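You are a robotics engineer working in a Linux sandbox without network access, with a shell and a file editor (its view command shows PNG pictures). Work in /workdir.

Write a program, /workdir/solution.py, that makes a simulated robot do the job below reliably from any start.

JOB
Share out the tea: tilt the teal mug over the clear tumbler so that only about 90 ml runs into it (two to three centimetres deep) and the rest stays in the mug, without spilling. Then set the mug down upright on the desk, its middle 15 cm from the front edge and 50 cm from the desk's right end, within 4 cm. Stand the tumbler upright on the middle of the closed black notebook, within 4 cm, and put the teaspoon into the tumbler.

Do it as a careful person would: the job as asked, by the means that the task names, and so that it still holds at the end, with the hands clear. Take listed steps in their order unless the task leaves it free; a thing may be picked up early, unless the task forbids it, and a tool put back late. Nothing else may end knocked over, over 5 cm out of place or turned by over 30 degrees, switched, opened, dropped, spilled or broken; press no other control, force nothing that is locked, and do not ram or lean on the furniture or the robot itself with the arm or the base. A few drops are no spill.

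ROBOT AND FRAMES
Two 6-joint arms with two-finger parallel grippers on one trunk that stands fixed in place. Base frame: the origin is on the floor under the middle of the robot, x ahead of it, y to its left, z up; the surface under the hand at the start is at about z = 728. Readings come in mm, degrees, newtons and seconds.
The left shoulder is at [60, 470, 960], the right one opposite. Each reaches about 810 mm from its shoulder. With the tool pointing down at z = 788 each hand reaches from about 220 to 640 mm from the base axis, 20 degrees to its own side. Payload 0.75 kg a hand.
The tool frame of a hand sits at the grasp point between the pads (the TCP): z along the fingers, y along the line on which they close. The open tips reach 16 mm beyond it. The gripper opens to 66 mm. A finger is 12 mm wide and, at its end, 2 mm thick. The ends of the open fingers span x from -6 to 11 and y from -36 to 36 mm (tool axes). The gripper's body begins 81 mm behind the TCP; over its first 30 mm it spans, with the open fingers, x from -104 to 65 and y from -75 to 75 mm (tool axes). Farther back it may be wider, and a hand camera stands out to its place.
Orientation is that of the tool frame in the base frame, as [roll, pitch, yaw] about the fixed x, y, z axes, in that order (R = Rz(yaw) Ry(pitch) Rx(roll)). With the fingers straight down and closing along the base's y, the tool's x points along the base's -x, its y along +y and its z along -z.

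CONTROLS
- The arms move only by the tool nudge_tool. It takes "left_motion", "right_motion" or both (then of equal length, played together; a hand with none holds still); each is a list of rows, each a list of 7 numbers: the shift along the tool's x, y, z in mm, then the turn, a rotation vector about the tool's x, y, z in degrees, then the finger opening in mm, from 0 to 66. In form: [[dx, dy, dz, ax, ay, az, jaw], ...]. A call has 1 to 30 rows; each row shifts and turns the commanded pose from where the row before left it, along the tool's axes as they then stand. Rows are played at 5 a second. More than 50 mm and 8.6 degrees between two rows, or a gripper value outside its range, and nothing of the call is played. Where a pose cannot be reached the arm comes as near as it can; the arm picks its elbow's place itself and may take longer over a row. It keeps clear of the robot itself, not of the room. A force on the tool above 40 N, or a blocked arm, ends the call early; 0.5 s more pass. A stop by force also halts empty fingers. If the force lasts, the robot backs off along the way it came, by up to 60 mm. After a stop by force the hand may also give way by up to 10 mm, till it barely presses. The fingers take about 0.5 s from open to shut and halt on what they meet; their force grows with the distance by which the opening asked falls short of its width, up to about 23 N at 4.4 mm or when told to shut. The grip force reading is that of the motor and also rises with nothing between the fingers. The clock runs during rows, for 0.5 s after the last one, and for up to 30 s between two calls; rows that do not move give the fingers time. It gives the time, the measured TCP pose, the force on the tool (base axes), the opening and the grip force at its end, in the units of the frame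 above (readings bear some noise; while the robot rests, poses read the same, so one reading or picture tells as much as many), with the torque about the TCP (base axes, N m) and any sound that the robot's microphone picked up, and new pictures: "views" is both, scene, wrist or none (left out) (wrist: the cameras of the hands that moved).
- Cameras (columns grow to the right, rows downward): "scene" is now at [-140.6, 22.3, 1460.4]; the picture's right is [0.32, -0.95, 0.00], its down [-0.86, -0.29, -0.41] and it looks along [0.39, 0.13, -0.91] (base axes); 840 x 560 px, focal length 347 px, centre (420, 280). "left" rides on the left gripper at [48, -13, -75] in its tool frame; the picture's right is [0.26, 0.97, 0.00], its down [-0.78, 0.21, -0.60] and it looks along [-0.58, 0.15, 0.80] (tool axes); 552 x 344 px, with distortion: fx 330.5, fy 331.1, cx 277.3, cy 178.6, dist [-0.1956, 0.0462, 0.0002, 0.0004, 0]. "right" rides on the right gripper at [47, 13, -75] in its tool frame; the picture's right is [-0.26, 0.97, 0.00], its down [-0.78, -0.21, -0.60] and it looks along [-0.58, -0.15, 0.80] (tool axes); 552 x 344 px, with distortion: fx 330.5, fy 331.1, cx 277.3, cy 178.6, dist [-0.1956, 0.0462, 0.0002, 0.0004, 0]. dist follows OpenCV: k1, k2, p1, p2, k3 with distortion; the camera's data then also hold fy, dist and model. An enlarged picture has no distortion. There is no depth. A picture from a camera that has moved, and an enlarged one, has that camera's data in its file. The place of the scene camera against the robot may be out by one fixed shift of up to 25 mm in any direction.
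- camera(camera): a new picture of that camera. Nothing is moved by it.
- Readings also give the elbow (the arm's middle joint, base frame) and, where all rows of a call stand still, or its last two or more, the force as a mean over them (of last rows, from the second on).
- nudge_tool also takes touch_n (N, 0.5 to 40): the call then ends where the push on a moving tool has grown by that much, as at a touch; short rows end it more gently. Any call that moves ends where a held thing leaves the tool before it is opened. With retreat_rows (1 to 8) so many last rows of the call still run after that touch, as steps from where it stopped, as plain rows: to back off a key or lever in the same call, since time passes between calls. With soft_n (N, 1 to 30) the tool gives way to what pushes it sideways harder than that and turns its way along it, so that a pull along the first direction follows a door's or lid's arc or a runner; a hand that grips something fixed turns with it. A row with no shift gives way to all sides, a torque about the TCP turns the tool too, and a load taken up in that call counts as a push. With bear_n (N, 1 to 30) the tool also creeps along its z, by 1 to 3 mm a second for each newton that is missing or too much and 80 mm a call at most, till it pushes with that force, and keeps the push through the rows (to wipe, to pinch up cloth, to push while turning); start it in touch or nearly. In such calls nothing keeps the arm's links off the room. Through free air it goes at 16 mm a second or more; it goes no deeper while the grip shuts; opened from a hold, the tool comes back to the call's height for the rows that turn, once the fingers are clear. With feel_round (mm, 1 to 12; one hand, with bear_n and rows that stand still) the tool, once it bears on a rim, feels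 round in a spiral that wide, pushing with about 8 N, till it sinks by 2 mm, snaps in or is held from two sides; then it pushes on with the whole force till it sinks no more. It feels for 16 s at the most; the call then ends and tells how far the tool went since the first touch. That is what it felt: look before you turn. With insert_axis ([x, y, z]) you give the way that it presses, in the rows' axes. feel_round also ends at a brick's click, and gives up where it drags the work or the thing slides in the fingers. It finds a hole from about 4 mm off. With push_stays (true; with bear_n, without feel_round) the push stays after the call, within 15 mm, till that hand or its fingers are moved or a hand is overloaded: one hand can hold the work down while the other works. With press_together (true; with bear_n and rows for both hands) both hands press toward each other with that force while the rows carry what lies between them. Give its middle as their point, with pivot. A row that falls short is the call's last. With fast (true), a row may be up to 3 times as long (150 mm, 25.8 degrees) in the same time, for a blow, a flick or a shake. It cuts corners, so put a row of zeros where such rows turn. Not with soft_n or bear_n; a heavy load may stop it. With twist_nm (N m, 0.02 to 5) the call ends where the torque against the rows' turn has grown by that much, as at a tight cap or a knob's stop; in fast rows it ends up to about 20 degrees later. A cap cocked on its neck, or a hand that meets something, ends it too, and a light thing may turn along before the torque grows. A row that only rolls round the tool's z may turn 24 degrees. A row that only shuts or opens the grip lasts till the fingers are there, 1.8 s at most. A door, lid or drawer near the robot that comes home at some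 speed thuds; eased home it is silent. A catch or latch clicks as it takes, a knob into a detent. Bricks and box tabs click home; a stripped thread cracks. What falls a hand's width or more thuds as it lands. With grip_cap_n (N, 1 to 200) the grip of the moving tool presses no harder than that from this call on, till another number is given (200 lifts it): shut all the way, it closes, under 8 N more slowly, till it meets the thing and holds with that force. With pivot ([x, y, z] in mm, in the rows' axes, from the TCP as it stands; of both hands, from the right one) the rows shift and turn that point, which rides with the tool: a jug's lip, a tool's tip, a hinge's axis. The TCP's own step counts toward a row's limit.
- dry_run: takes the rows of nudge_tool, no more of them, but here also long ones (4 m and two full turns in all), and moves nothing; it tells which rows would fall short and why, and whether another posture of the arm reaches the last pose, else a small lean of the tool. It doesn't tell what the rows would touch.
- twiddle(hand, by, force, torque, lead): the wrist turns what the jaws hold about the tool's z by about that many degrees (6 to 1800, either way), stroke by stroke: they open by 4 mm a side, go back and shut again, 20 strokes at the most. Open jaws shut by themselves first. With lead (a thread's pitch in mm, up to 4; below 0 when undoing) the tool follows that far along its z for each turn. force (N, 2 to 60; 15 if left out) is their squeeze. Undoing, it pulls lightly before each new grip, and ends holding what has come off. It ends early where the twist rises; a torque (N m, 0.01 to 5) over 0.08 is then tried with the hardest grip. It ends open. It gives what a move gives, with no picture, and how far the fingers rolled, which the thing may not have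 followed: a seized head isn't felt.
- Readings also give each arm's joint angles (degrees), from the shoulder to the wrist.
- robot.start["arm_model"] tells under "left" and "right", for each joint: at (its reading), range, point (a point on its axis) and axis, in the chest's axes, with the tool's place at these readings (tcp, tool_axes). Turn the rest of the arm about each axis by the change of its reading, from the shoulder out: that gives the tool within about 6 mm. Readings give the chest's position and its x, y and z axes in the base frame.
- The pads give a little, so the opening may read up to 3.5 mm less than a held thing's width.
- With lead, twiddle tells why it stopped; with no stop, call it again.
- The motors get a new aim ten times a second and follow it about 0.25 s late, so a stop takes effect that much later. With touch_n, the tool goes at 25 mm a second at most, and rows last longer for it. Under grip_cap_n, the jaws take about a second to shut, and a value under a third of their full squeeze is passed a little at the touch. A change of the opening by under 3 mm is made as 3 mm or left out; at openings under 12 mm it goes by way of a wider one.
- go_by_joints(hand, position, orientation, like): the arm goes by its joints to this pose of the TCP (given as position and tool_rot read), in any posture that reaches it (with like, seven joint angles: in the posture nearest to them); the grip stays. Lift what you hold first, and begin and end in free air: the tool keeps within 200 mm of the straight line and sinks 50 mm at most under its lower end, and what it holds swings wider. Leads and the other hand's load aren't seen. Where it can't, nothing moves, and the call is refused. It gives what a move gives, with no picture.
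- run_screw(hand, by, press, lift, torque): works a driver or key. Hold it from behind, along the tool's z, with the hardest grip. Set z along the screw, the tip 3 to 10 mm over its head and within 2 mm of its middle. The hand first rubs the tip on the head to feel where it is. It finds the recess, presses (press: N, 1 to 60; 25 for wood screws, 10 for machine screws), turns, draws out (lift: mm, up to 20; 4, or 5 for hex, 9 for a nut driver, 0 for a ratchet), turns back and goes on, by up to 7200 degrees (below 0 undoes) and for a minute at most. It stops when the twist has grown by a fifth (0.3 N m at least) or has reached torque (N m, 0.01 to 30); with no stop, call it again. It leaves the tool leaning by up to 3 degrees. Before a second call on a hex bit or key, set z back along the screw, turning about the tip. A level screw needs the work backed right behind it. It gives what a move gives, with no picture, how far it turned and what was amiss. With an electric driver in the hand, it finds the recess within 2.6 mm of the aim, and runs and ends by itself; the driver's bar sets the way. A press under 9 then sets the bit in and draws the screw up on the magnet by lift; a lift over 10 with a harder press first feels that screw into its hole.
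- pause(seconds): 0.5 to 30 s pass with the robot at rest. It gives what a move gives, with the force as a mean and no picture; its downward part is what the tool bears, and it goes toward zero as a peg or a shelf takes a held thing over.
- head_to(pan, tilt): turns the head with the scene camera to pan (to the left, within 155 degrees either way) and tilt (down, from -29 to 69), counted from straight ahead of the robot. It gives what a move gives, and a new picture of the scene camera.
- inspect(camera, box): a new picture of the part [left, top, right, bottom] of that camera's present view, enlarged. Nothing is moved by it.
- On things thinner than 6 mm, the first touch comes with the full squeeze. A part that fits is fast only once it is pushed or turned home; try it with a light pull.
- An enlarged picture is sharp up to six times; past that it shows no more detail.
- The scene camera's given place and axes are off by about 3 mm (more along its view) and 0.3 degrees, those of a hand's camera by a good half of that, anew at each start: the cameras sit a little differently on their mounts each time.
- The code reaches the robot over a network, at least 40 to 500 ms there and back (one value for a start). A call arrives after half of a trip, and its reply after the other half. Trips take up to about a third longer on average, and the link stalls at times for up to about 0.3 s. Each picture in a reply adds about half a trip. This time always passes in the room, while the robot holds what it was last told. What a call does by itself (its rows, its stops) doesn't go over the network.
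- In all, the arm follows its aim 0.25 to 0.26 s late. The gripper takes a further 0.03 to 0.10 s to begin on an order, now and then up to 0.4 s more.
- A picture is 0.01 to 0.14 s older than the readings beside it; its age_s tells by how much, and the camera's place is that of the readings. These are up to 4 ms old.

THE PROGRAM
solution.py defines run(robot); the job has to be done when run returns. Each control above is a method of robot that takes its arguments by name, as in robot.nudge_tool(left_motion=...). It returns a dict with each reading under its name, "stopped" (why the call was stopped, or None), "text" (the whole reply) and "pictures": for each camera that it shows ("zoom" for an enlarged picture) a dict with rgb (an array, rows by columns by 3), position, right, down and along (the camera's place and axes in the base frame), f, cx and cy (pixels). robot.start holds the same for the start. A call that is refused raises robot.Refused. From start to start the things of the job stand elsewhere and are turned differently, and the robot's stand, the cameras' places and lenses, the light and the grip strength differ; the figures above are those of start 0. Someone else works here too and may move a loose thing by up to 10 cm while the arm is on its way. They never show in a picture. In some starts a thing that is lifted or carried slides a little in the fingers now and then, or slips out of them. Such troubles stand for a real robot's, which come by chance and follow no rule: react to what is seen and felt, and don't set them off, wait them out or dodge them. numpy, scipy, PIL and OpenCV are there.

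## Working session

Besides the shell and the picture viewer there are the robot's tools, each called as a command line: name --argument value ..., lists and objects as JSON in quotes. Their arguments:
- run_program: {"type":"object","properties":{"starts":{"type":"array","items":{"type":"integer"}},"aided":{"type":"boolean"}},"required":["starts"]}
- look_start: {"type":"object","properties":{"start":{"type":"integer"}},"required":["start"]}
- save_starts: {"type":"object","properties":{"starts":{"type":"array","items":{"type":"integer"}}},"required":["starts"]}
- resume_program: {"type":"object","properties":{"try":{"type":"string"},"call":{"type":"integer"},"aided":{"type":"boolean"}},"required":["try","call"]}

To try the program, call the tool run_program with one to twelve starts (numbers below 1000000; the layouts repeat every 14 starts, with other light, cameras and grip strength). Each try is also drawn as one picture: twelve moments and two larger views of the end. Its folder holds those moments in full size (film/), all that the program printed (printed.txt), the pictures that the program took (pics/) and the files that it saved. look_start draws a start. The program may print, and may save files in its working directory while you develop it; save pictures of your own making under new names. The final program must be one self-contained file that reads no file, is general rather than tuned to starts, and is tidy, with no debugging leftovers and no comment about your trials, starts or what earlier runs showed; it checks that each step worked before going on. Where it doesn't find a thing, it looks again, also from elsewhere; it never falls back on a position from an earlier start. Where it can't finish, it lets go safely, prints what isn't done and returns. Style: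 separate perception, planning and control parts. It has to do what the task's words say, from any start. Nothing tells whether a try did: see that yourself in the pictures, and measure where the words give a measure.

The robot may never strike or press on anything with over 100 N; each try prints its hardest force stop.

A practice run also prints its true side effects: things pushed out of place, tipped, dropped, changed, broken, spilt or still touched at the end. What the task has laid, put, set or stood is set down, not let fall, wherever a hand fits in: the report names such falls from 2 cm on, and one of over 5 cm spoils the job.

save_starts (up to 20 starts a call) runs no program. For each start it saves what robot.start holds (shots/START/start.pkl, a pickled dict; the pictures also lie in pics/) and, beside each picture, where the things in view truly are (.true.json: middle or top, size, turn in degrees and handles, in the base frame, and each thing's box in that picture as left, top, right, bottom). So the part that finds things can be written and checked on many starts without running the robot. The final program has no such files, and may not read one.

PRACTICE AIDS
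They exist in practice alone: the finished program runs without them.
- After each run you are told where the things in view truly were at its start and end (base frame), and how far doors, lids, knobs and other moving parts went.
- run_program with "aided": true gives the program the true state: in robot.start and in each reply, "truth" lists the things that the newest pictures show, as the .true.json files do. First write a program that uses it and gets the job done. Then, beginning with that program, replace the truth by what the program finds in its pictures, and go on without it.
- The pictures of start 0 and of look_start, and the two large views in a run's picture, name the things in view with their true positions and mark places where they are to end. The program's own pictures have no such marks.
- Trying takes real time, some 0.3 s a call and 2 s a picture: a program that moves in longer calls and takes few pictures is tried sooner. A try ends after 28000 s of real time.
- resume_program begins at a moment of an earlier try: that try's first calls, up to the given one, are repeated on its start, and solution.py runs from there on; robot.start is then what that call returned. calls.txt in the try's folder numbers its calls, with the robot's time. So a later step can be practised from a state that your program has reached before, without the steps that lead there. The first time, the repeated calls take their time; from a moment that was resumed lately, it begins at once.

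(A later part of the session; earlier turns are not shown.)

```bash
cd /workdir; python3 -c "
import pickle,json,cv2,numpy as np
ims=[]
for i in [0,14,28,1,15,1009,2,16,9,23,37,51]:
    s=pickle.load(open(f'shots/{i}/start.pkl','rb'))
    t=json.load(open(f'shots/{i}/pics/000_scene.true.json'))
    print(i, s['left_position'], s['right_position'], s['head pan, tilt'], s['pictures']['scene']['position'], s['pictures']['scene']['f'],s['pictures']['left']['f'],s['pictures']['left']['dist'],s['chest position'])
    for th in t['things']:
        if th['name'] not in ('mug','tumbler','desk front','notebook','teaspoon'): continue
        print('   ',th['name'],th.get('centre',th.get('top')),th.get('size'),th.get('yaw'),th.get('handles',''))
    ims.append(s['pictures']['scene']['rgb'][:,:,::-1])
l=[ims[1],ims[2],ims[9],ims[10]]
cv2.imwrite(f'/tmp/m0.png',np.vstack([np.hstack(l[:2]),np.hstack(l[2:])]))
"
```

```text
0 [285.7, 50.0, 1066.2] [343.1, -238.9, 1049.5] [18.6, 65.8] [-140.6   22.3 1460.4] 346.7 330.5 [-0.1956  0.0462  0.0002  0.0004  0.    ] [-0.0, 0.1, 960.0]
    mug [378.0, -285.0, 775.0] [116.0, 78.0, 95.0] -93.0 [[376.0, -338.0, 783.0]]
    tumbler [289.0, -140.0, 774.0] [80.0, 78.0, 92.0] -37.0 
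    desk front [335.0, -100.0, 728.0] [1220.0, 220.0] -90.0 
    notebook [371.0, 76.0, 734.0] [155.0, 210.0, 13.0] 149.0 
    teaspoon [320.0, 323.0, 735.0] [140.0, 29.0, 14.0] -180.0 [[339.0, 323.0, 735.0]]
14 [351.8, 41.2, 1024.4] [354.4, -298.7, 1123.0] [5.6, 49.5] [-113.8    9.2 1483.9] 337.2 330.5 [-0.1956  0.0462  0.0002  0.0004  0.    ] [-0.0, -0.1, 960.1]
    mug [378.0, -285.0, 775.0] [116.0, 78.0, 95.0] -93.0 [[376.0, -338.0, 783.0]]
    tumbler [289.0, -140.0, 774.0] [80.0, 78.0, 92.0] -37.0 
    desk front [335.0, -100.0, 728.0] [1220.0, 220.0] -90.0 
    notebook [371.0, 76.0, 734.0] [155.0, 210.0, 13.0] 149.0 
    teaspoon [320.0, 323.0, 735.0] [140.0, 29.0, 14.0] -180.0 [[339.0, 323.0, 735.0]]
28 [289.2, 20.9, 1055.4] [350.1, -228.2, 1085.2] [-0.4, 49.4] [-1.1320e+02 -6.0000e-01  1.4839e+03] 404.0 330.5 [-0.1956  0.0462  0.0002  0.0004  0.    ] [-0.2, 0.0, 959.9]
    mug [378.0, -285.0, 775.0] [116.0, 78.0, 95.0] -93.0 [[376.0, -338.0, 783.0]]
    tumbler [289.0, -140.0, 774.0] [80.0, 78.0, 92.0] -37.0 
    desk front [335.0, -100.0, 728.0] [1220.0, 220.0] -90.0 
    notebook [371.0, 76.0, 734.0] [155.0, 210.0, 13.0] 149.0 
    teaspoon [320.0, 323.0, 735.0] [140.0, 29.0, 14.0] -180.0 [[339.0, 323.0, 735.0]]
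1 [352.8, 31.5, 1024.0] [370.9, -273.6, 1059.7] [-3.5, 49.8] [-113.8   -5.6 1483.3] 357.0 330.5 [-0.1956  0.0462  0.0002  0.0004  0.    ] [-0.0, -0.2, 960.1]
    mug [431.0, -298.0, 775.0] [116.0, 78.0, 95.0] 80.0 [[440.0, -246.0, 783.0]]
    tumbler [395.0, -136.0, 774.0] [80.0, 78.0, 92.0] 73.0 
    desk front [385.0, -150.0, 728.0] [1220.0, 220.0] -90.0 
    notebook [344.0, 60.0, 734.0] [155.0, 210.0, 13.0] -81.0 
    teaspoon [392.0, 299.0, 735.0] [140.0, 29.0, 14.0] -111.0 [[399.0, 317.0, 735.0]]
15 [353.4, 24.3, 1024.0] [299.3, -189.2, 1107.5] [-7.0, 62.1] [-131.6   -9.3 1465.1] 333.4 330.5 [-0.1956  0.0462  0.0002  0.0004  0.    ] [-0.0, -0.1, 960.2]
    mug [431.0, -298.0, 775.0] [116.0, 78.0, 95.0] 80.0 [[440.0, -246.0, 783.0]]
    tumbler [395.0, -136.0, 774.0] [80.0, 78.0, 92.0] 73.0 
    desk front [385.0, -150.0, 728.0] [1220.0, 220.0] -90.0 
    notebook [344.0, 60.0, 734.0] [155.0, 210.0, 13.0] -81.0 
    teaspoon [392.0, 299.0, 735.0] [140.0, 29.0, 14.0] -111.0 [[399.0, 317.0, 735.0]]
1009 [284.9, 54.0, 1074.1] [427.2, -317.3, 1055.3] [12.6, 60.5] [-130.4   17.2 1467.3] 393.9 330.5 [-0.1956  0.0462  0.0002  0.0004  0.    ] [-0.2, -0.2, 960.0]
    mug [431.0, -298.0, 775.0] [116.0, 78.0, 95.0] 80.0 [[440.0, -246.0, 783.0]]
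    tumbler [395.0, -136.0, 774.0] [80.0, 78.0, 92.0] 73.0 
    desk front [385.0, -150.0, 728.0] [1220.0, 220.0] -90.0 
    notebook [344.0, 60.0, 734.0] [155.0, 210.0, 13.0] -81.0 
    teaspoon [392.0, 299.0, 735.0] [140.0, 29.0, 14.0] -111.0 [[399.0, 317.0, 735.0]]
2 [281.0, 72.2, 1047.7] [306.2, -179.0, 1076.9] [19.3, 48.2] [-117.1   31.4 1485.9] 354.3 330.5 [-0.1956  0.0462  0.0002  0.0004  0.    ] [-0.0, 0.1, 960.0]
    mug [302.0, -214.0, 775.0] [116.0, 78.0, 95.0] 112.0 [[282.0, -165.0, 783.0]]
    tumbler [307.0, -40.0, 774.0] [80.0, 78.0, 92.0] 133.0 
    desk front [335.0, -100.0, 728.0] [1220.0, 220.0] -90.0 
    notebook [383.0, 137.0, 734.0] [155.0, 210.0, 13.0] -100.0 
    teaspoon [364.0, 315.0, 735.0] [140.0, 29.0, 14.0] 103.0 [[368.0, 296.0, 735.0]]
16 [320.7, 150.9, 1047.7] [313.4, -165.9, 1109.5] [6.4, 60.6] [-129.4    8.7 1467. ] 429.6 330.5 [-0.1956  0.0462  0.0002  0.0004  0.    ] [-0.2, -0.1, 959.9]
    mug [302.0, -214.0, 775.0] [116.0, 78.0, 95.0] 112.0 [[282.0, -165.0, 783.0]]
    tumbler [307.0, -40.0, 774.0] [80.0, 78.0, 92.0] 133.0 
    desk front [335.0, -100.0, 728.0] [1220.0, 220.0] -90.0 
    notebook [383.0, 137.0, 734.0] [155.0, 210.0, 13.0] -100.0 
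    teaspoon [364.0, 315.0, 735.0] [140.0, 29.0, 14.0] 103.0 [[368.0, 296.0, 735.0]]
9 [279.5, 78.0, 1064.8] [353.8, -298.4, 1107.9] [-19.6, 67.0] [-143.   -22.8 1458.9] 349.9 330.5 [-0.1956  0.0462  0.0002  0.0004  0.    ] [0.2, -0.1, 959.9]
    mug [297.0, -211.0, 775.0] [116.0, 78.0, 95.0] 41.0 [[337.0, -175.0, 783.0]]
    tumbler [433.0, -158.0, 774.0] [80.0, 78.0, 92.0] 177.0 
    desk front [378.0, -95.0, 728.0] [1220.0, 220.0] -135.0 
    notebook [483.0, 35.0, 734.0] [155.0, 210.0, 13.0] 38.0 
    teaspoon [639.0, 270.0, 735.0] [140.0, 29.0, 14.0] 128.0 [[651.0, 255.0, 735.0]]
23 [351.8, 40.7, 1023.6] [349.7, -229.5, 1087.3] [-8.9, 61.5] [-131.1  -12.  1465.8] 327.8 330.5 [-0.1956  0.0462  0.0002  0.0004  0.    ] [-0.1, 0.0, 960.1]
    mug [297.0, -211.0, 775.0] [116.0, 78.0, 95.0] 41.0 [[337.0, -175.0, 783.0]]
    tumbler [433.0, -158.0, 774.0] [80.0, 78.0, 92.0] 177.0 
    desk front [378.0, -95.0, 728.0] [1220.0, 220.0] -135.0 
    notebook [483.0, 35.0, 734.0] [155.0, 210.0, 13.0] 38.0 
    teaspoon [639.0, 270.0, 735.0] [140.0, 29.0, 14.0] 128.0 [[651.0, 255.0, 735.0]]
37 [342.3, 89.8, 1024.3] [297.5, -192.4, 1133.5] [-25.4, 56.5] [-130.9  -36.2 1472.9] 390.3 330.5 [-0.1956  0.0462  0.0002  0.0004  0.    ] [-0.1, -0.1, 960.0]
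    mug [297.0, -211.0, 775.0] [116.0, 78.0, 95.0] 42.0 [[337.0, -175.0, 783.0]]
    tumbler [433.0, -158.0, 774.0] [80.0, 78.0, 92.0] 177.0 
    desk front [378.0, -95.0, 728.0] [1220.0, 220.0] -135.0 
    notebook [483.0, 35.0, 734.0] [155.0, 210.0, 13.0] 38.0 
    teaspoon [639.0, 270.0, 735.0] [140.0, 29.0, 14.0] 128.0 [[651.0, 255.0, 735.0]]
51 [286.8, 45.4, 1083.0] [343.2, -238.4, 1048.9] [-11.3, 64.8] [-136.8  -14.  1461.5] 366.2 330.5 [-0.1956  0.0462  0.0002  0.0004  0.    ] [-0.1, -0.1, 960.1]
    mug [297.0, -211.0, 775.0] [116.0, 78.0, 95.0] 42.0 [[337.0, -175.0, 783.0]]
    tumbler [433.0, -158.0, 774.0] [80.0, 78.0, 92.0] 177.0 
    desk front [378.0, -95.0, 728.0] [1220.0, 220.0] -135.0 
    notebook [483.0, 35.0, 734.0] [155.0, 210.0, 13.0] 38.0 
    teaspoon [639.0, 270.0, 735.0] [140.0, 29.0, 14.0] 128.0 [[651.0, 255.0, 735.0]]
```

View /tmp/m0.png

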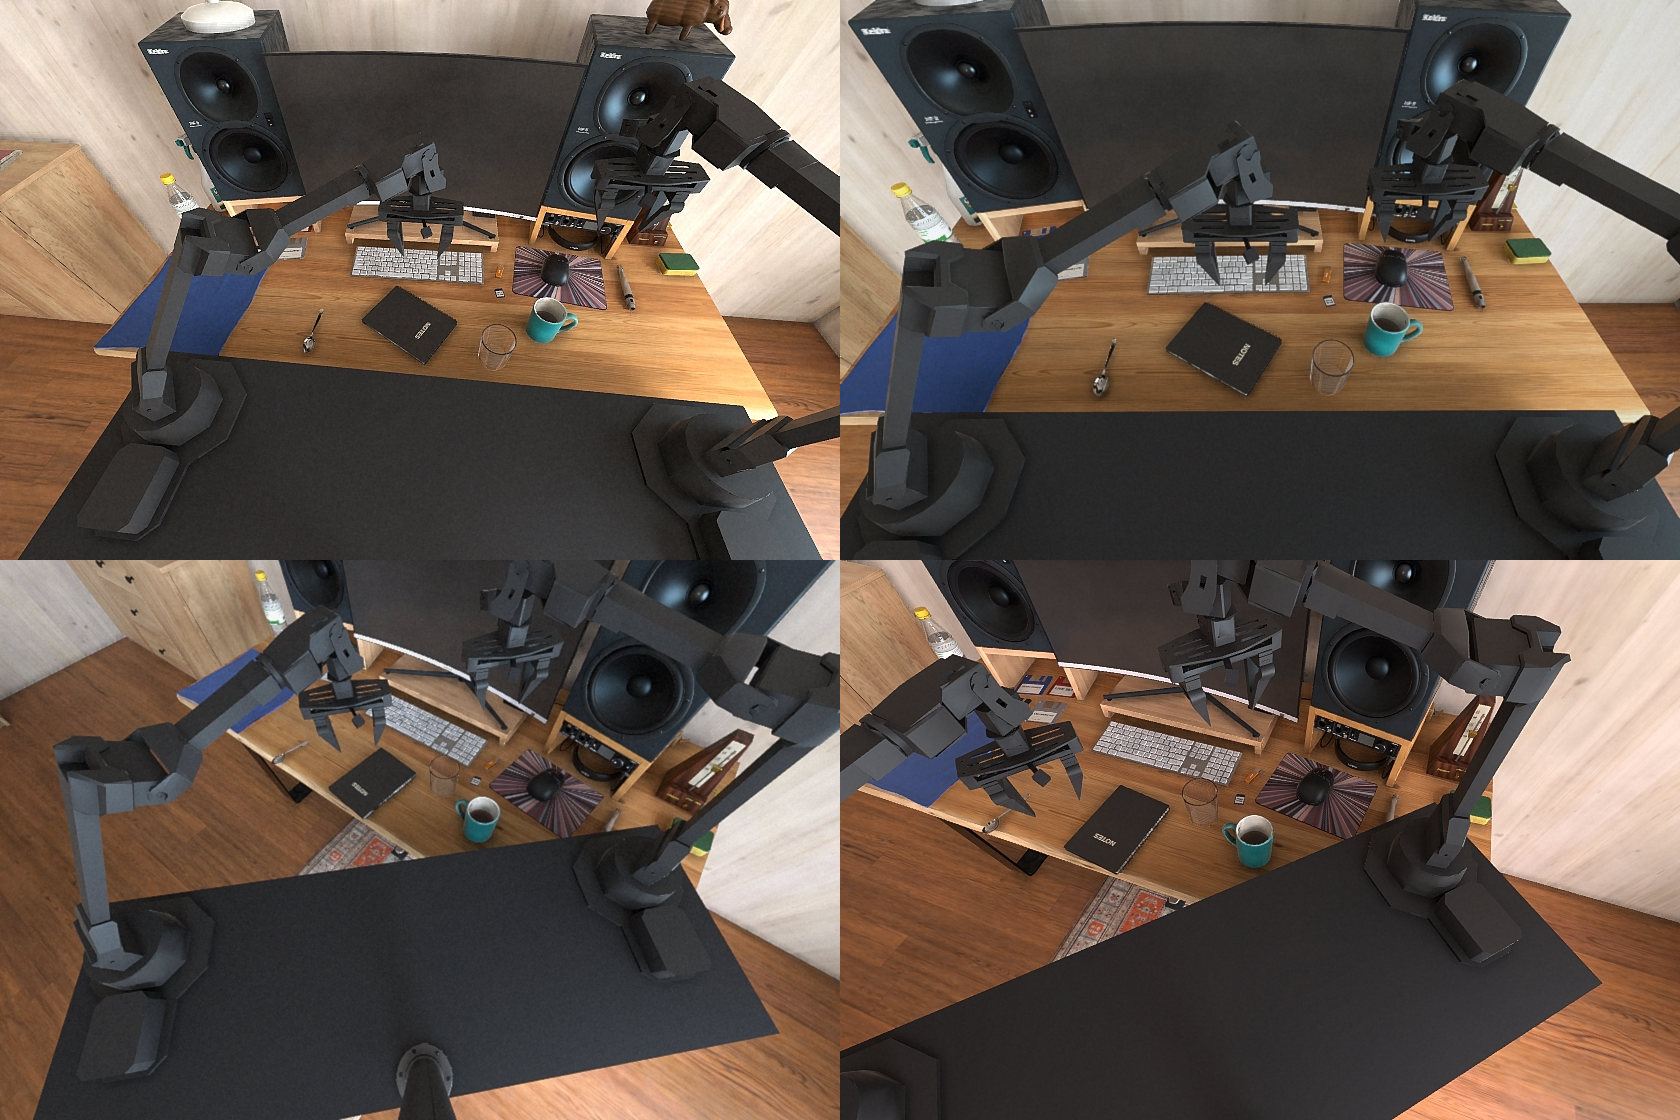

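```bash
cd /workdir; cat > solution.py <<'EOF'
import numpy as np, pickle, os
from scipy.spatial.transform import Rotation as Rot
def proj(p,X):
    d=np.asarray(X,float)-p['position']
    z=d@p['along']
    return np.array([p['cx']+p['f']*(d@p['right'])/z,p['cy']+p['f']*(d@p['down'])/z])
def run(robot):
    print(os.getcwd(), os.listdir('.'))
    s=robot.start
    print(s.keys())
    T={t['name']:t for t in s['truth']} if isinstance(s['truth'],list) else s['truth']
    print(T)
    sc=s['pictures']['scene']
    out={}
    for n,c in [('mug',[378,-285,775]),('tumbler',[289,-140,774]),('spoon',[320,323,735]),('nb',[371,76,734]),('hand',[286,50,1110])]:
        u=proj(sc,c); w=70 if n!='hand' else 105
        r=robot.inspect(camera='scene',box=[int(u[0]-w),int(u[1]-w*2/3),int(u[0]+w),int(u[1]+w*2/3)])
        z=r['pictures']['zoom']; print(n,r['text'],{k:(v if k!='rgb' else v.shape) for k,v in z.items()})
        out[n]=z
    r=robot.nudge_tool(right_motion=[[0,0,20,0,0,0,66]]*5,views='wrist'); print(r['text'])
    r=robot.nudge_tool(right_motion=[[0,0,0,0,0,0,66]]*2); print(r['text'])
    r=robot.nudge_tool(right_motion=[[0,0,0,0,0,0,0]]*2,views='wrist'); print(r['text'])
    r=robot.nudge_tool(right_motion=[[0,0,-20,0,0,0,66]]*5); print(r['text'])
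    r=robot.inspect(camera='right',box=[150,0,350,130]); z=r['pictures']['zoom']; print(r['text'],{k:(v if k!='rgb' else v.shape) for k,v in z.items()})
    r=robot.dry_run(right_motion=[[0,0,100,0,0,0,66],[-600,0,0,0,0,0,66]]); print(r)
    r=robot.head_to(pan=-30,tilt=55); print(r['text'])
    pickle.dump(out,open('zooms.pkl','wb'))
EOF
```

```text
(no output)
```

run_program --starts '[0]' --aided true

```text
start 0: the program ran to its end; ended at 10 s after 12 calls; force stops 0; side effects: none; picture: runs/004_start0/film.png
truly, at the start (base frame, mm): mug middle [378.0, -285.0, 775.0], turned -93.0 degrees; tumbler middle [289.0, -140.0, 774.0], turned -37.0 degrees; desk front top [335.0, -100.0, 728.0], turned -90.0 degrees; notebook middle [371.0, 76.0, 734.0], turned 149.0 degrees; teaspoon middle [320.0, 323.0, 735.0], turned -180.0 degrees; memory card middle [496.0, -168.0, 729.0], turned -78.0 degrees; monitor power button middle [671.0, -215.0, 868.0], slid to -0.0 (shut 0.0, open 2.0); enter key middle [534.0, -110.0, 736.0], slid to -0.0 (shut 0.0, open 2.0); keypad point key middle [534.0, -92.0, 736.0], slid to -0.0 (shut 0.0, open 2.0); usb stick middle [579.0, -172.0, 732.0], turned -105.0 degrees; keypad three key middle [552.0, -92.0, 738.0], slid to -0.0 (shut 0.0, open 2.0); wireless mouse middle [595.0, -338.0, 752.0], turned -104.0 degrees; keypad zero key middle [533.0, -66.0, 736.0], slid to -0.0 (shut 0.0, open 2.0); keypad plus key middle [571.0, -109.0, 739.0], slid to -0.0 (shut 0.0, open 2.0); keypad two key middle [552.0, -74.0, 738.0], slid to -0.0 (shut 0.0, open 2.0); keypad six key middle [571.0, -91.0, 739.0], slid to -0.0 (shut 0.0, open 2.0)
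truly, at the end (base frame, mm): mug middle [378.0, -285.0, 775.0], turned -93.0 degrees; tumbler middle [289.0, -140.0, 774.0], turned -37.0 degrees; desk front top [335.0, -100.0, 728.0], turned -90.0 degrees; notebook middle [371.0, 76.0, 734.0], turned 149.0 degrees; teaspoon middle [320.0, 323.0, 735.0], turned -180.0 degrees; memory card middle [496.0, -168.0, 729.0], turned -78.0 degrees; monitor power button middle [671.0, -215.0, 868.0], slid to -0.0 (shut 0.0, open 2.0); usb stick middle [579.0, -172.0, 732.0], turned -105.0 degrees; keypad three key middle [552.0, -92.0, 738.0], slid to -0.0 (shut 0.0, open 2.0); keypad zero key middle [533.0, -66.0, 736.0], slid to -0.0 (shut 0.0, open 2.0); wireless mouse middle [595.0, -338.0, 752.0], turned -104.0 degrees; keypad two key middle [552.0, -74.0, 738.0], slid to -0.0 (shut 0.0, open 2.0); keypad six key middle [571.0, -91.0, 739.0], slid to -0.0 (shut 0.0, open 2.0); mouse pad middle [580.0, -346.0, 729.0], turned -98.0 degrees; keypad minus key middle [590.0, -108.0, 741.0], slid to -0.0 (shut 0.0, open 2.0); keypad one key middle [552.0, -56.0, 738.0], slid to -0.0 (shut 0.0, open 2.0)
truly, parts that move: monitor power button slides from 0 (shut) to 2 (open) mm: -0 at the start, -0 to -0 on the way, -0 at the end; enter key slides from 0 (shut) to 2 (open) mm: -0 at the start, -0 to -0 on the way, -0 at the end; keypad point key slides from 0 (shut) to 2 (open) mm: -0 at the start, -0 to -0 on the way, -0 at the end; keypad three key slides from 0 (shut) to 2 (open) mm: -0 at the start, -0 to -0 on the way, -0 at the end; keypad zero key slides from 0 (shut) to 2 (open) mm: -0 at the start, -0 to -0 on the way, -0 at the end; keypad plus key slides from 0 (shut) to 2 (open) mm: -0 at the start, -0 to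 -0 on the way, -0 at the end; keypad two key slides from 0 (shut) to 2 (open) mm: -0 at the start, -0 to -0 on the way, -0 at the end; keypad six key slides from 0 (shut) to 2 (open) mm: -0 at the start, -0 to -0 on the way, -0 at the end
729.0], 'size': [24.0, 2.0, 32.0], 'yaw': -78.0, 'tilt': 90, 'foot_top_z': [728.0, 730.0]}, {'name': 'enter key', 'centre': [534.0, -110.0, 736.0], 'handles': [[534.0, -110.0, 738.0]], 'moves': 'slides', 'axis': [0.08, 0.0, -1.0], 'now': -0.0, 'shut_open': [0.0, 2.0]}, {'name': 'keypad point key', 'centre': [534.0, -92.0, 736.0], 'handles': [[534.0, -92.0, 738.0]], 'moves': 'slides', 'axis': [0.08, 0.0, -1.0], 'now': -0.0, 'shut_open': [0.0, 2.0]}, {'name': 'usb stick', 'centre': [579.0, -172.0, 732.0], 'size': [18.0, 8.0, 55.0], 'yaw': -105.0, 'tilt': 90, 'foot_top_z': [728.0, 736.0]}, {'name': 'keypad three key', 'centre': [552.0, -92.0, 738.0], 'handles': [[553.0, -92.0, 739.0]], 'moves': 'slides', 'axis': [0.08, 0.0, -1.0], 'now': -0.0, 'shut_open': [0.0, 2.0]}, {'name': 'keypad zero key', 'centre': [533.0, -66.0, 736.0], 'handles': [[533.0, -66.0, 738.0]], 'moves': 'slides', 'axis': [0.08, 0.0, -1.0], 'now': -0.0, 'shut_open': [0.0, 2.0]}, {'name': 'wireless mouse', 'centre': [595.0, -338.0, 752.0], 'size': [78.0, 120.0, 43.0], 'yaw': -104.0, 'tilt': 0, 'foot_top_z': [731.0, 774.0]}, {'name': 'keypad plus key', 'centre': [571.0, -109.0, 739.0], 'handles': [[572.0, -109.0, 741.0]], 'moves': 'slides', 'axis': [0.08, 0.0, -1.0], 'now': -0.0, 'shut_open': [0.0, 2.0]}, {'name': 'keypad two key', 'centre': [552.0, -74.0, 738.0], 'handles': [[552.0, -74.0, 739.0]], 'moves': 'slides', 'axis': [0.08, 0.0, -1.0], 'now': -0.0, 'shut_open': [0.0, 2.0]}, {'name': 'keypad six key', 'centre': [571.0, -91.0, 739.0], 'handles': [[571.0, -91.0, 741.0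]], 'moves': 'slides', 'axis': [0.08, 0.0, -1.0], 'now': -0.0, 'shut_open': [0.0, 2.0]}, {'name': 'mouse pad', 'centre': [580.0, -346.0, 729.0], 'size': [260.0, 200.0, 3.0], 'yaw': -98.0, 'tilt': 0, 'foot_top_z': [728.0, 731.0]}], 'pictures': {}}
clock: 9.5
left_position: [285.8, 49.8, 1065.7]
left_tool_rot: [179.4, -0.4, 179.9]
left_force: [2.1, -2.5, 3.4]
left_torque: [0.04, 0.1, -0.05]
left_width: 66.0
left_grasp_force: 0.0
left_joint angles: [61.7, 26.2, 0.0, 51.7, 0.2, 102.8, 61.6]
left_elbow: [147.9, 306.0, 1203.0]
right_position: [343.1, -238.2, 1039.2]
right_tool_rot: [-178.9, -1.5, 180.0]
right_force: [1.9, 1.0, -6.9]
right_torque: [0.17, -0.32, -0.02]
right_width: 65.8
right_grasp_force: 0.1
right_joint angles: [39.2, 2.5, 0.0, 91.0, 0.1, 88.3, 39.1]
right_elbow: [116.0, -423.8, 1257.1]
chest position: [-0.0, 0.1, 960.0]
chest axes: [[1.0, 0.0, 0.0], [0.0, 1.0, 0.0], [0.0, 0.0, 1.0]]
head pan, tilt: [-29.9, 55.1]
```

```bash
cd /workdir; ls -R runs/004_start0 | head -60; cat runs/004_start0/calls.txt | cut -c1-200; cut -c1-420 runs/004_start0/printed.txt | grep -v -E '^(left_|chest|head|right_elbow)' | head -70
```

```text
runs/004_start0:
calls.txt
film
film.png
pics
printed.txt
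solution.py
zooms.pkl

runs/004_start0/film:
00_0s.png
01_0s.png
02_6s.png
03_6s.png
04_6s.png
05_6s.png
06_9s.png
07_9s.png
08_9s.png
09_9s.png
10_10s.png
11_10s.png

runs/004_start0/pics:
000_left.json
000_left.png
000_right.json
000_right.png
000_scene.json
000_scene.png
001_zoom.json
001_zoom.png
002_zoom.json
002_zoom.png
003_zoom.json
003_zoom.png
004_zoom.json
004_zoom.png
005_zoom.json
005_zoom.png
006_right.json
006_right.png
008_right.json
008_right.png
011_zoom.json
011_zoom.png
013_scene.json
013_scene.png
1 0.1 s inspect
2 0.4 s inspect
3 0.7 s inspect
4 0.9 s inspect
5 1.2 s inspect
6 2.9 s nudge_tool
7 4.1 s nudge_tool
8 5.6 s nudge_tool
9 7.3 s nudge_tool
10 7.5 s inspect
11 7.7 s dry_run
12 9.5 s head_to
/workdir/runs/004_start0 ['.link', 'solution.py', 'printed.txt', 'pics']
dict_keys(['stopped', 'text', 'clock', 'left_position', 'left_tool_rot', 'left_force', 'left_torque', 'left_width', 'left_grasp_force', 'left_joint angles', 'left_elbow', 'right_position', 'right_tool_rot', 'right_force', 'right_torque', 'right_width', 'right_grasp_force', 'right_joint angles', 'right_elbow', 'chest position', 'chest axes', 'head pan, tilt', 'truth', 'pictures', 'arm_model'])
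{'mug': {'name': 'mug', 'centre': [378.0, -285.0, 775.0], 'size': [116.0, 78.0, 95.0], 'yaw': -93.0, 'tilt': 0, 'foot_top_z': [728.0, 823.0], 'handles': [[376.0, -338.0, 783.0]]}, 'tumbler': {'name': 'tumbler', 'centre': [289.0, -140.0, 774.0], 'size': [80.0, 78.0, 92.0], 'yaw': -37.0, 'tilt': 0, 'foot_top_z': [728.0, 820.0]}, 'desk front': {'name': 'desk front', 'top': [335.0, -100.0, 728.0], 'size': [1220.0, 220.0]
mug 6.00 times; it has an f, cx and cy of its own {'position': array([-140.6,   22.3, 1460.4]), 'right': array([ 0.3188, -0.9478,  0.    ]), 'down': array([-0.8643, -0.2907, -0.4105]), 'along': array([ 0.3891,  0.1309, -0.9119]), 'f': 2080.0, 'cx': -786.0, 'cy': 487.0, 'age_s': 0.078, 'rgb': (560, 840, 3)}
tumbler 6.00 times; it has an f, cx and cy of its own {'position': array([-140.6,   22.3, 1460.4]), 'right': array([ 0.3188, -0.9478,  0.    ]), 'down': array([-0.8643, -0.2907, -0.4105]), 'along': array([ 0.3891,  0.1309, -0.9119]), 'f': 2080.0, 'cx': -360.0, 'cy': 397.0, 'age_s': 0.095, 'rgb': (560, 840, 3)}
spoon 6.00 times; it has an f, cx and cy of its own {'position': array([-140.6,   22.3, 1460.4]), 'right': array([ 0.3188, -0.9478,  0.    ]), 'down': array([-0.8643, -0.2907, -0.4105]), 'along': array([ 0.3891,  0.1309, -0.9119]), 'f': 2080.0, 'cx': 750.0, 'cy': 727.0, 'age_s': 0.064, 'rgb': (560, 840, 3)}
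nb 6.00 times; it has an f, cx and cy of its own {'position': array([-140.6,   22.3, 1460.4]), 'right': array([ 0.3188, -0.9478,  0.    ]), 'down': array([-0.8643, -0.2907, -0.4105]), 'along': array([ 0.3891,  0.1309, -0.9119]), 'f': 2080.0, 'cx': 156.0, 'cy': 667.0, 'age_s': 0.093, 'rgb': (560, 840, 3)}
hand 4.00 times; it has an f, cx and cy of its own {'position': array([-140.6,   22.3, 1460.4]), 'right': array([ 0.3188, -0.9478,  0.    ]), 'down': array([-0.8643, -0.2907, -0.4105]), 'along': array([ 0.3891,  0.1309, -0.9119]), 'f': 1386.7, 'cx': 112.0, 'cy': 944.0, 'age_s': 0.086, 'rgb': (560, 840, 3)}
clock: 2.9
right_position: [343.5, -238.1, 955.8]
right_tool_rot: [179.8, 0.1, -179.9]
right_force: [1.4, 1.6, 7.0]
right_torque: [-0.26, 0.16, 0.0]
right_width: 66.0
right_grasp_force: 0.1
right_joint angles: [39.2, 4.4, 0.0, 104.9, 0.1, 70.5, 39.1]
right joints allow a turn about the tool's z of: [130.0, -210.0]
clock: 4.1
right_position: [343.3, -238.1, 954.7]
right_tool_rot: [179.8, 0.1, -179.9]
right_force: [1.2, 0.8, 5.5]
right_mean force: [1.15, 1.45, 6.17]
right_torque: [-0.31, 0.2, 0.01]
right_width: 66.0
right_grasp_force: 0.0
right_joint angles: [39.2, 4.4, 0.0, 105.0, 0.1, 70.3, 39.1]
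right joints allow a turn about the tool's z of: [130.0, -210.0]
clock: 5.6
right_position: [343.2, -238.2, 953.6]
right_tool_rot: [179.9, 0.0, -179.9]
right_force: [0.3, 0.9, 4.7]
right_mean force: [0.0, 0.14, 4.22]
right_torque: [-0.06, 0.23, 0.0]
right_width: 0.0
right_grasp_force: 16.7
right_joint angles: [39.2, 4.6, 0.0, 105.1, 0.1, 70.3, 39.1]
right joints allow a turn about the tool's z of: [130.0, -210.0]
clock: 7.3
right_position: [343.0, -238.2, 1037.6]
right_tool_rot: [-178.9, -1.5, 180.0]
right_force: [-0.1, 1.1, -9.3]
right_torque: [0.12, -0.26, -0.03]
right_width: 65.8
right_grasp_force: 0.1
right_joint angles: [39.3, 2.6, 0.0, 91.2, 0.1, 88.2, 39.1]
right joints allow a turn about the tool's z of: [130.0, -210.0]
2.35 times; it has an f, cx and cy of its own {'position': array([ 298.1, -224.6, 1115.1]), 'right': array([ 0.2551,  0.9665, -0.0277]), 'down': array([ 0.7914, -0.1923,  0.5802]), 'along': array([ 0.5554, -0.17  , -0.814 ]), 'f': 776.2, 'cx': 348.9, 'cy': 461.0, 'age_s': 0.067, 'rgb': (347, 552, 3)}
{'stopped': None, 'text': 'right hand would fall short: row 2 (row 2: the arm is stretched; short by 359.0 mm and 0.0 degrees; no clear posture reaches the last pose from here)', 'right hand would fall short': 'row 2 (row 2: the arm is stretched; short by 359.0 mm and 0.0 degrees; no clear posture reaches the last pose from here)', 'truth': [{'name': 'mug', 'centre': [378.0, -285.0, 775.0], 'size': [116.0, 78.0, 95.0
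clock: 9.5
right_position: [343.1, -238.2, 1039.2]
right_tool_rot: [-178.9, -1.5, 180.0]
right_force: [1.9, 1.0, -6.9]
right_torque: [0.17, -0.32, -0.02]
right_width: 65.8
right_grasp_force: 0.1
right_joint angles: [39.2, 2.5, 0.0, 91.0, 0.1, 88.3, 39.1]
```

View /workdir/runs/004_start0/film.png

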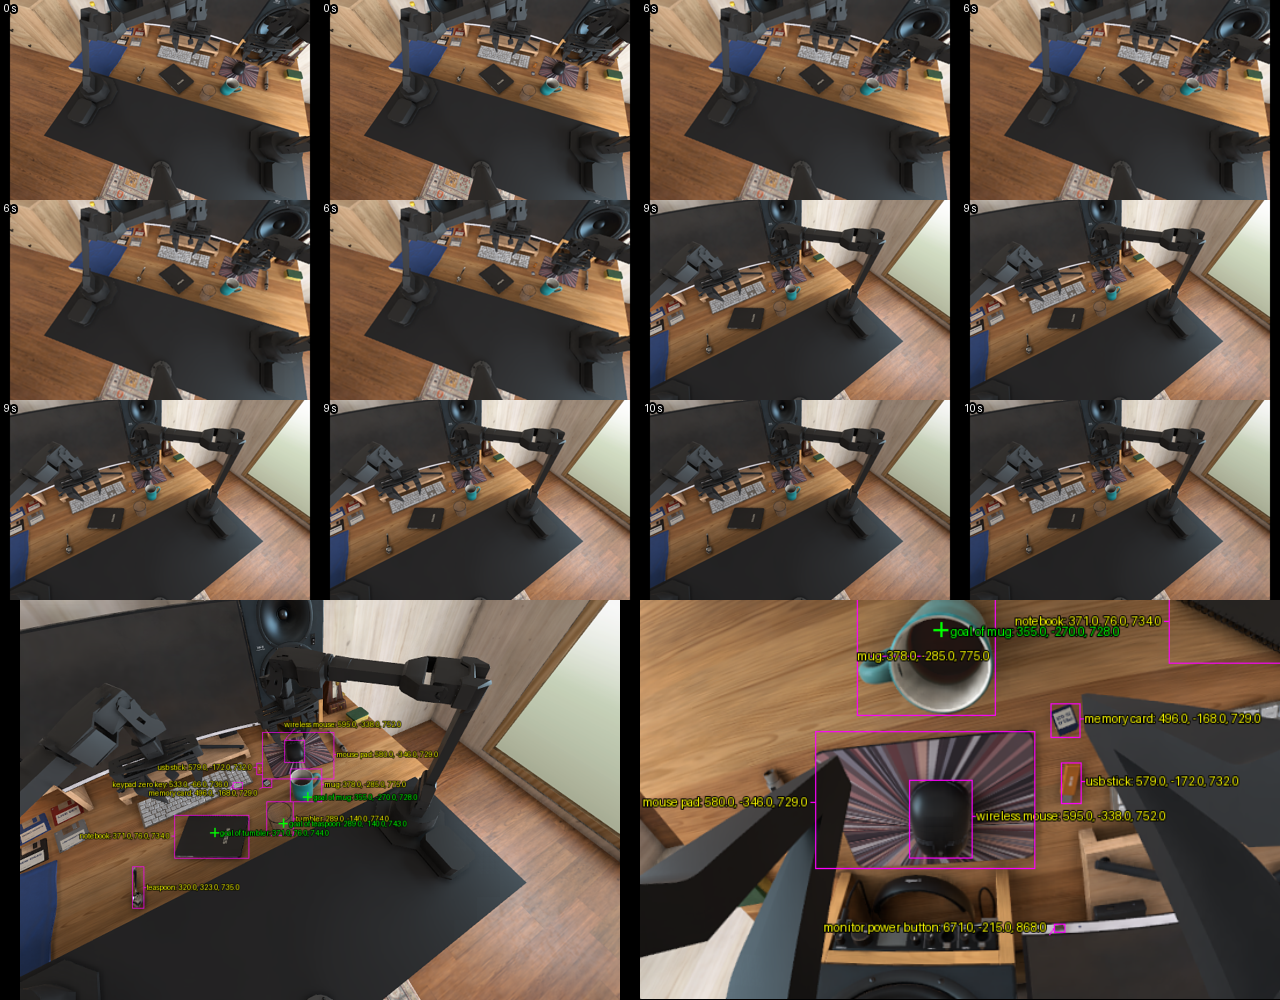

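```bash
cd /workdir/runs/004_start0/pics; python3 -c "
import cv2,numpy as np
l=[cv2.imread(f'00{i}_zoom.png') for i in (1,2,3,5)]
cv2.imwrite('/tmp/a.png',np.vstack([np.hstack(l[:2]),np.hstack(l[2:])]))
l=[cv2.imread(f) for f in ('006_right.png','008_right.png')]
cv2.imwrite('/tmp/b.png',np.hstack(l))
"
```

```text
(no output)
```

View /tmp/a.png

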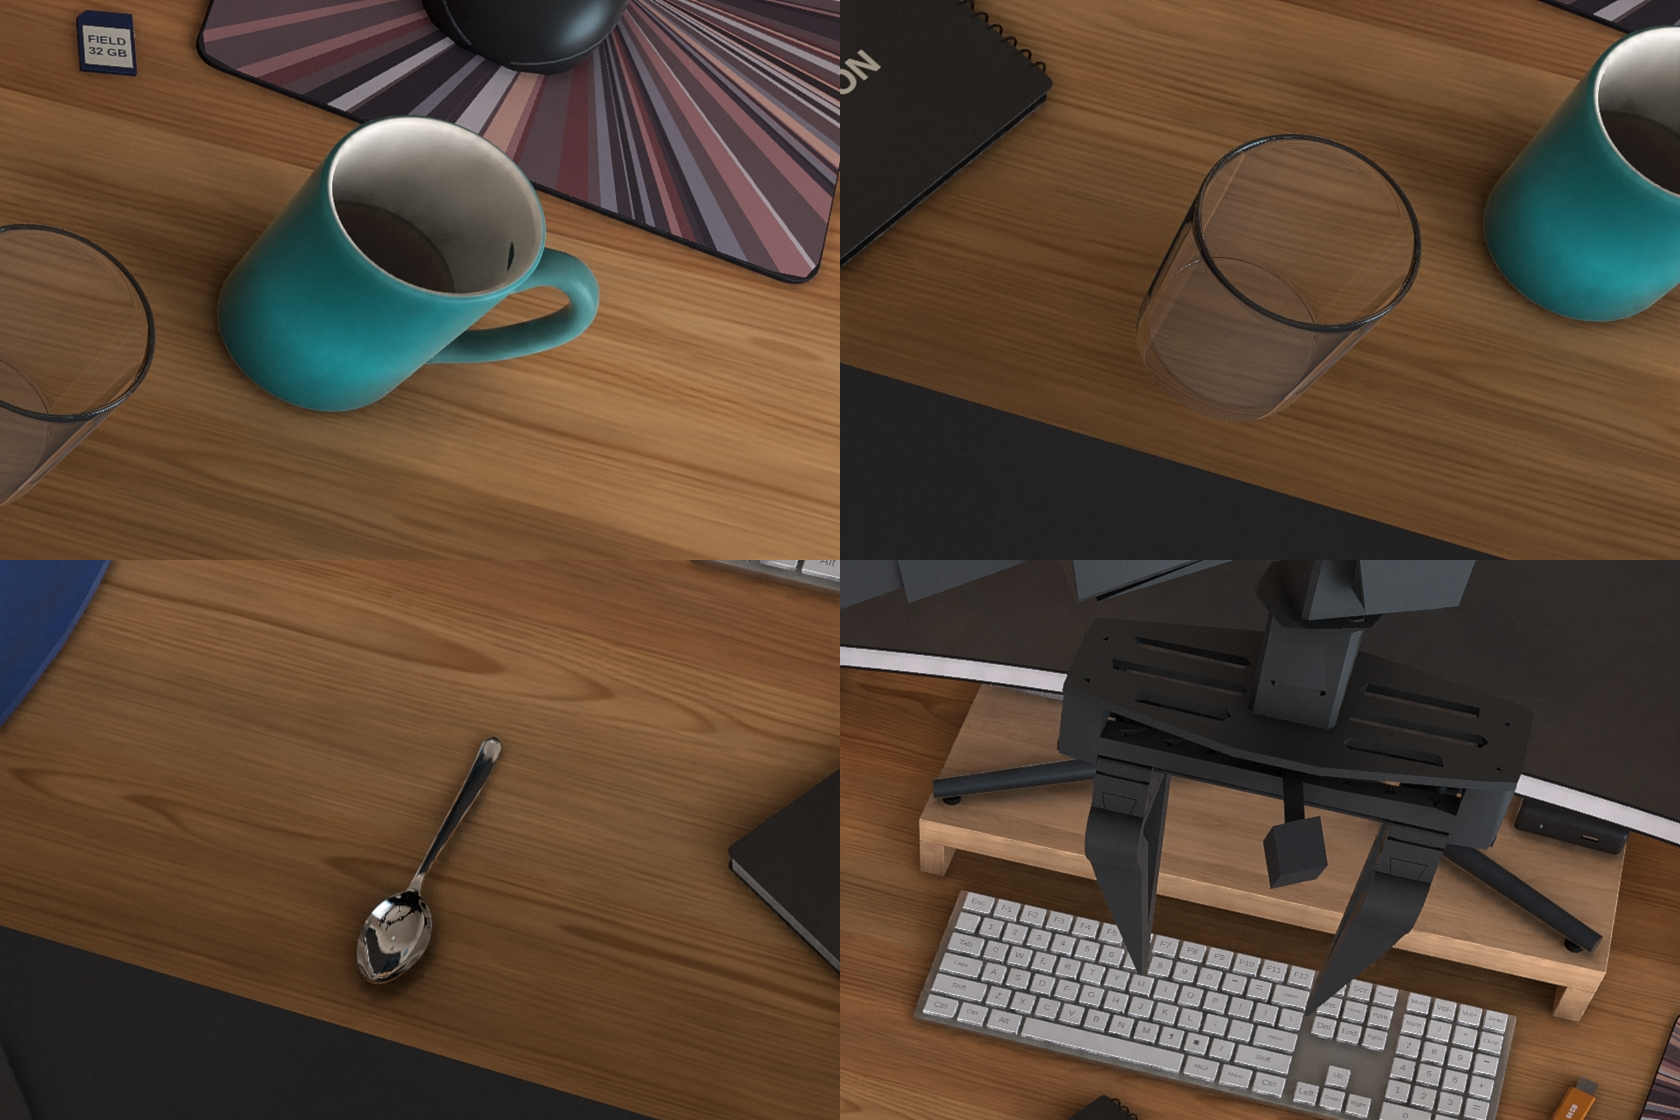

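View /tmp/b.png

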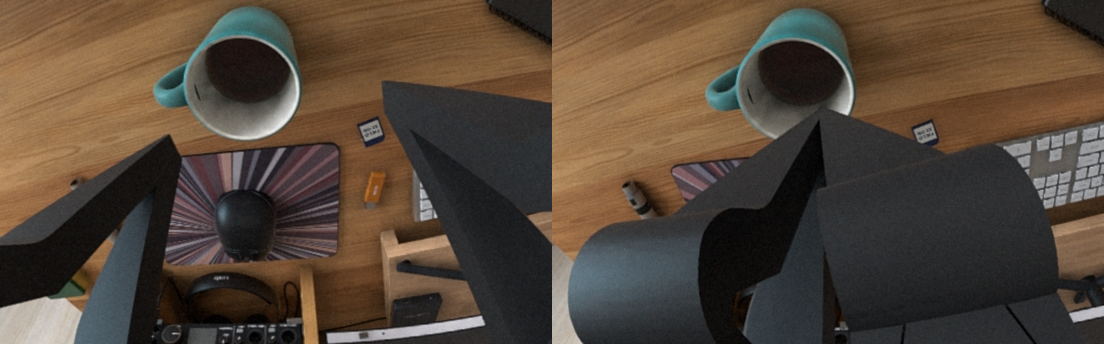

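```bash
mkdir -p /workdir/dev; cd /workdir/dev; cat > shape0.py <<'EOF'
import pickle,numpy as np,cv2
Z=pickle.load(open('../runs/004_start0/zooms.pkl','rb'))
def proj(p,X):
    d=np.asarray(X,float)-p['position']
    z=d@p['along']
    return np.stack([p['cx']+p['f']*(d@p['right'])/z,p['cy']+p['f']*(d@p['down'])/z],-1)
def circ(c,r,z):
    a=np.linspace(0,2*np.pi,60,endpoint=False)
    return np.stack([c[0]+r*np.cos(a),c[1]+r*np.sin(a),z+0*a],1)
out=[]
for n,c,ls in [('mug',(379,-266),[(39,823),(39,728),(35,823),(35,775)]),('tumbler',(289,-140),[(39,820),(34,728)])]:
    p=Z[n]; im=cv2.resize(p['rgb'][:,:,::-1],None,fx=2,fy=2,interpolation=cv2.INTER_CUBIC)
    for r,z in ls:
        for u in proj(p,circ(c,r,z)): cv2.circle(im,(int(2*u[0]),int(2*u[1])),1,(0,255,255),-1)
    out.append(im[180:900,400:1240])
cv2.imwrite('/tmp/a.png',np.hstack(out))
EOF
python3 shape0.py
```

```text
(no output)
```

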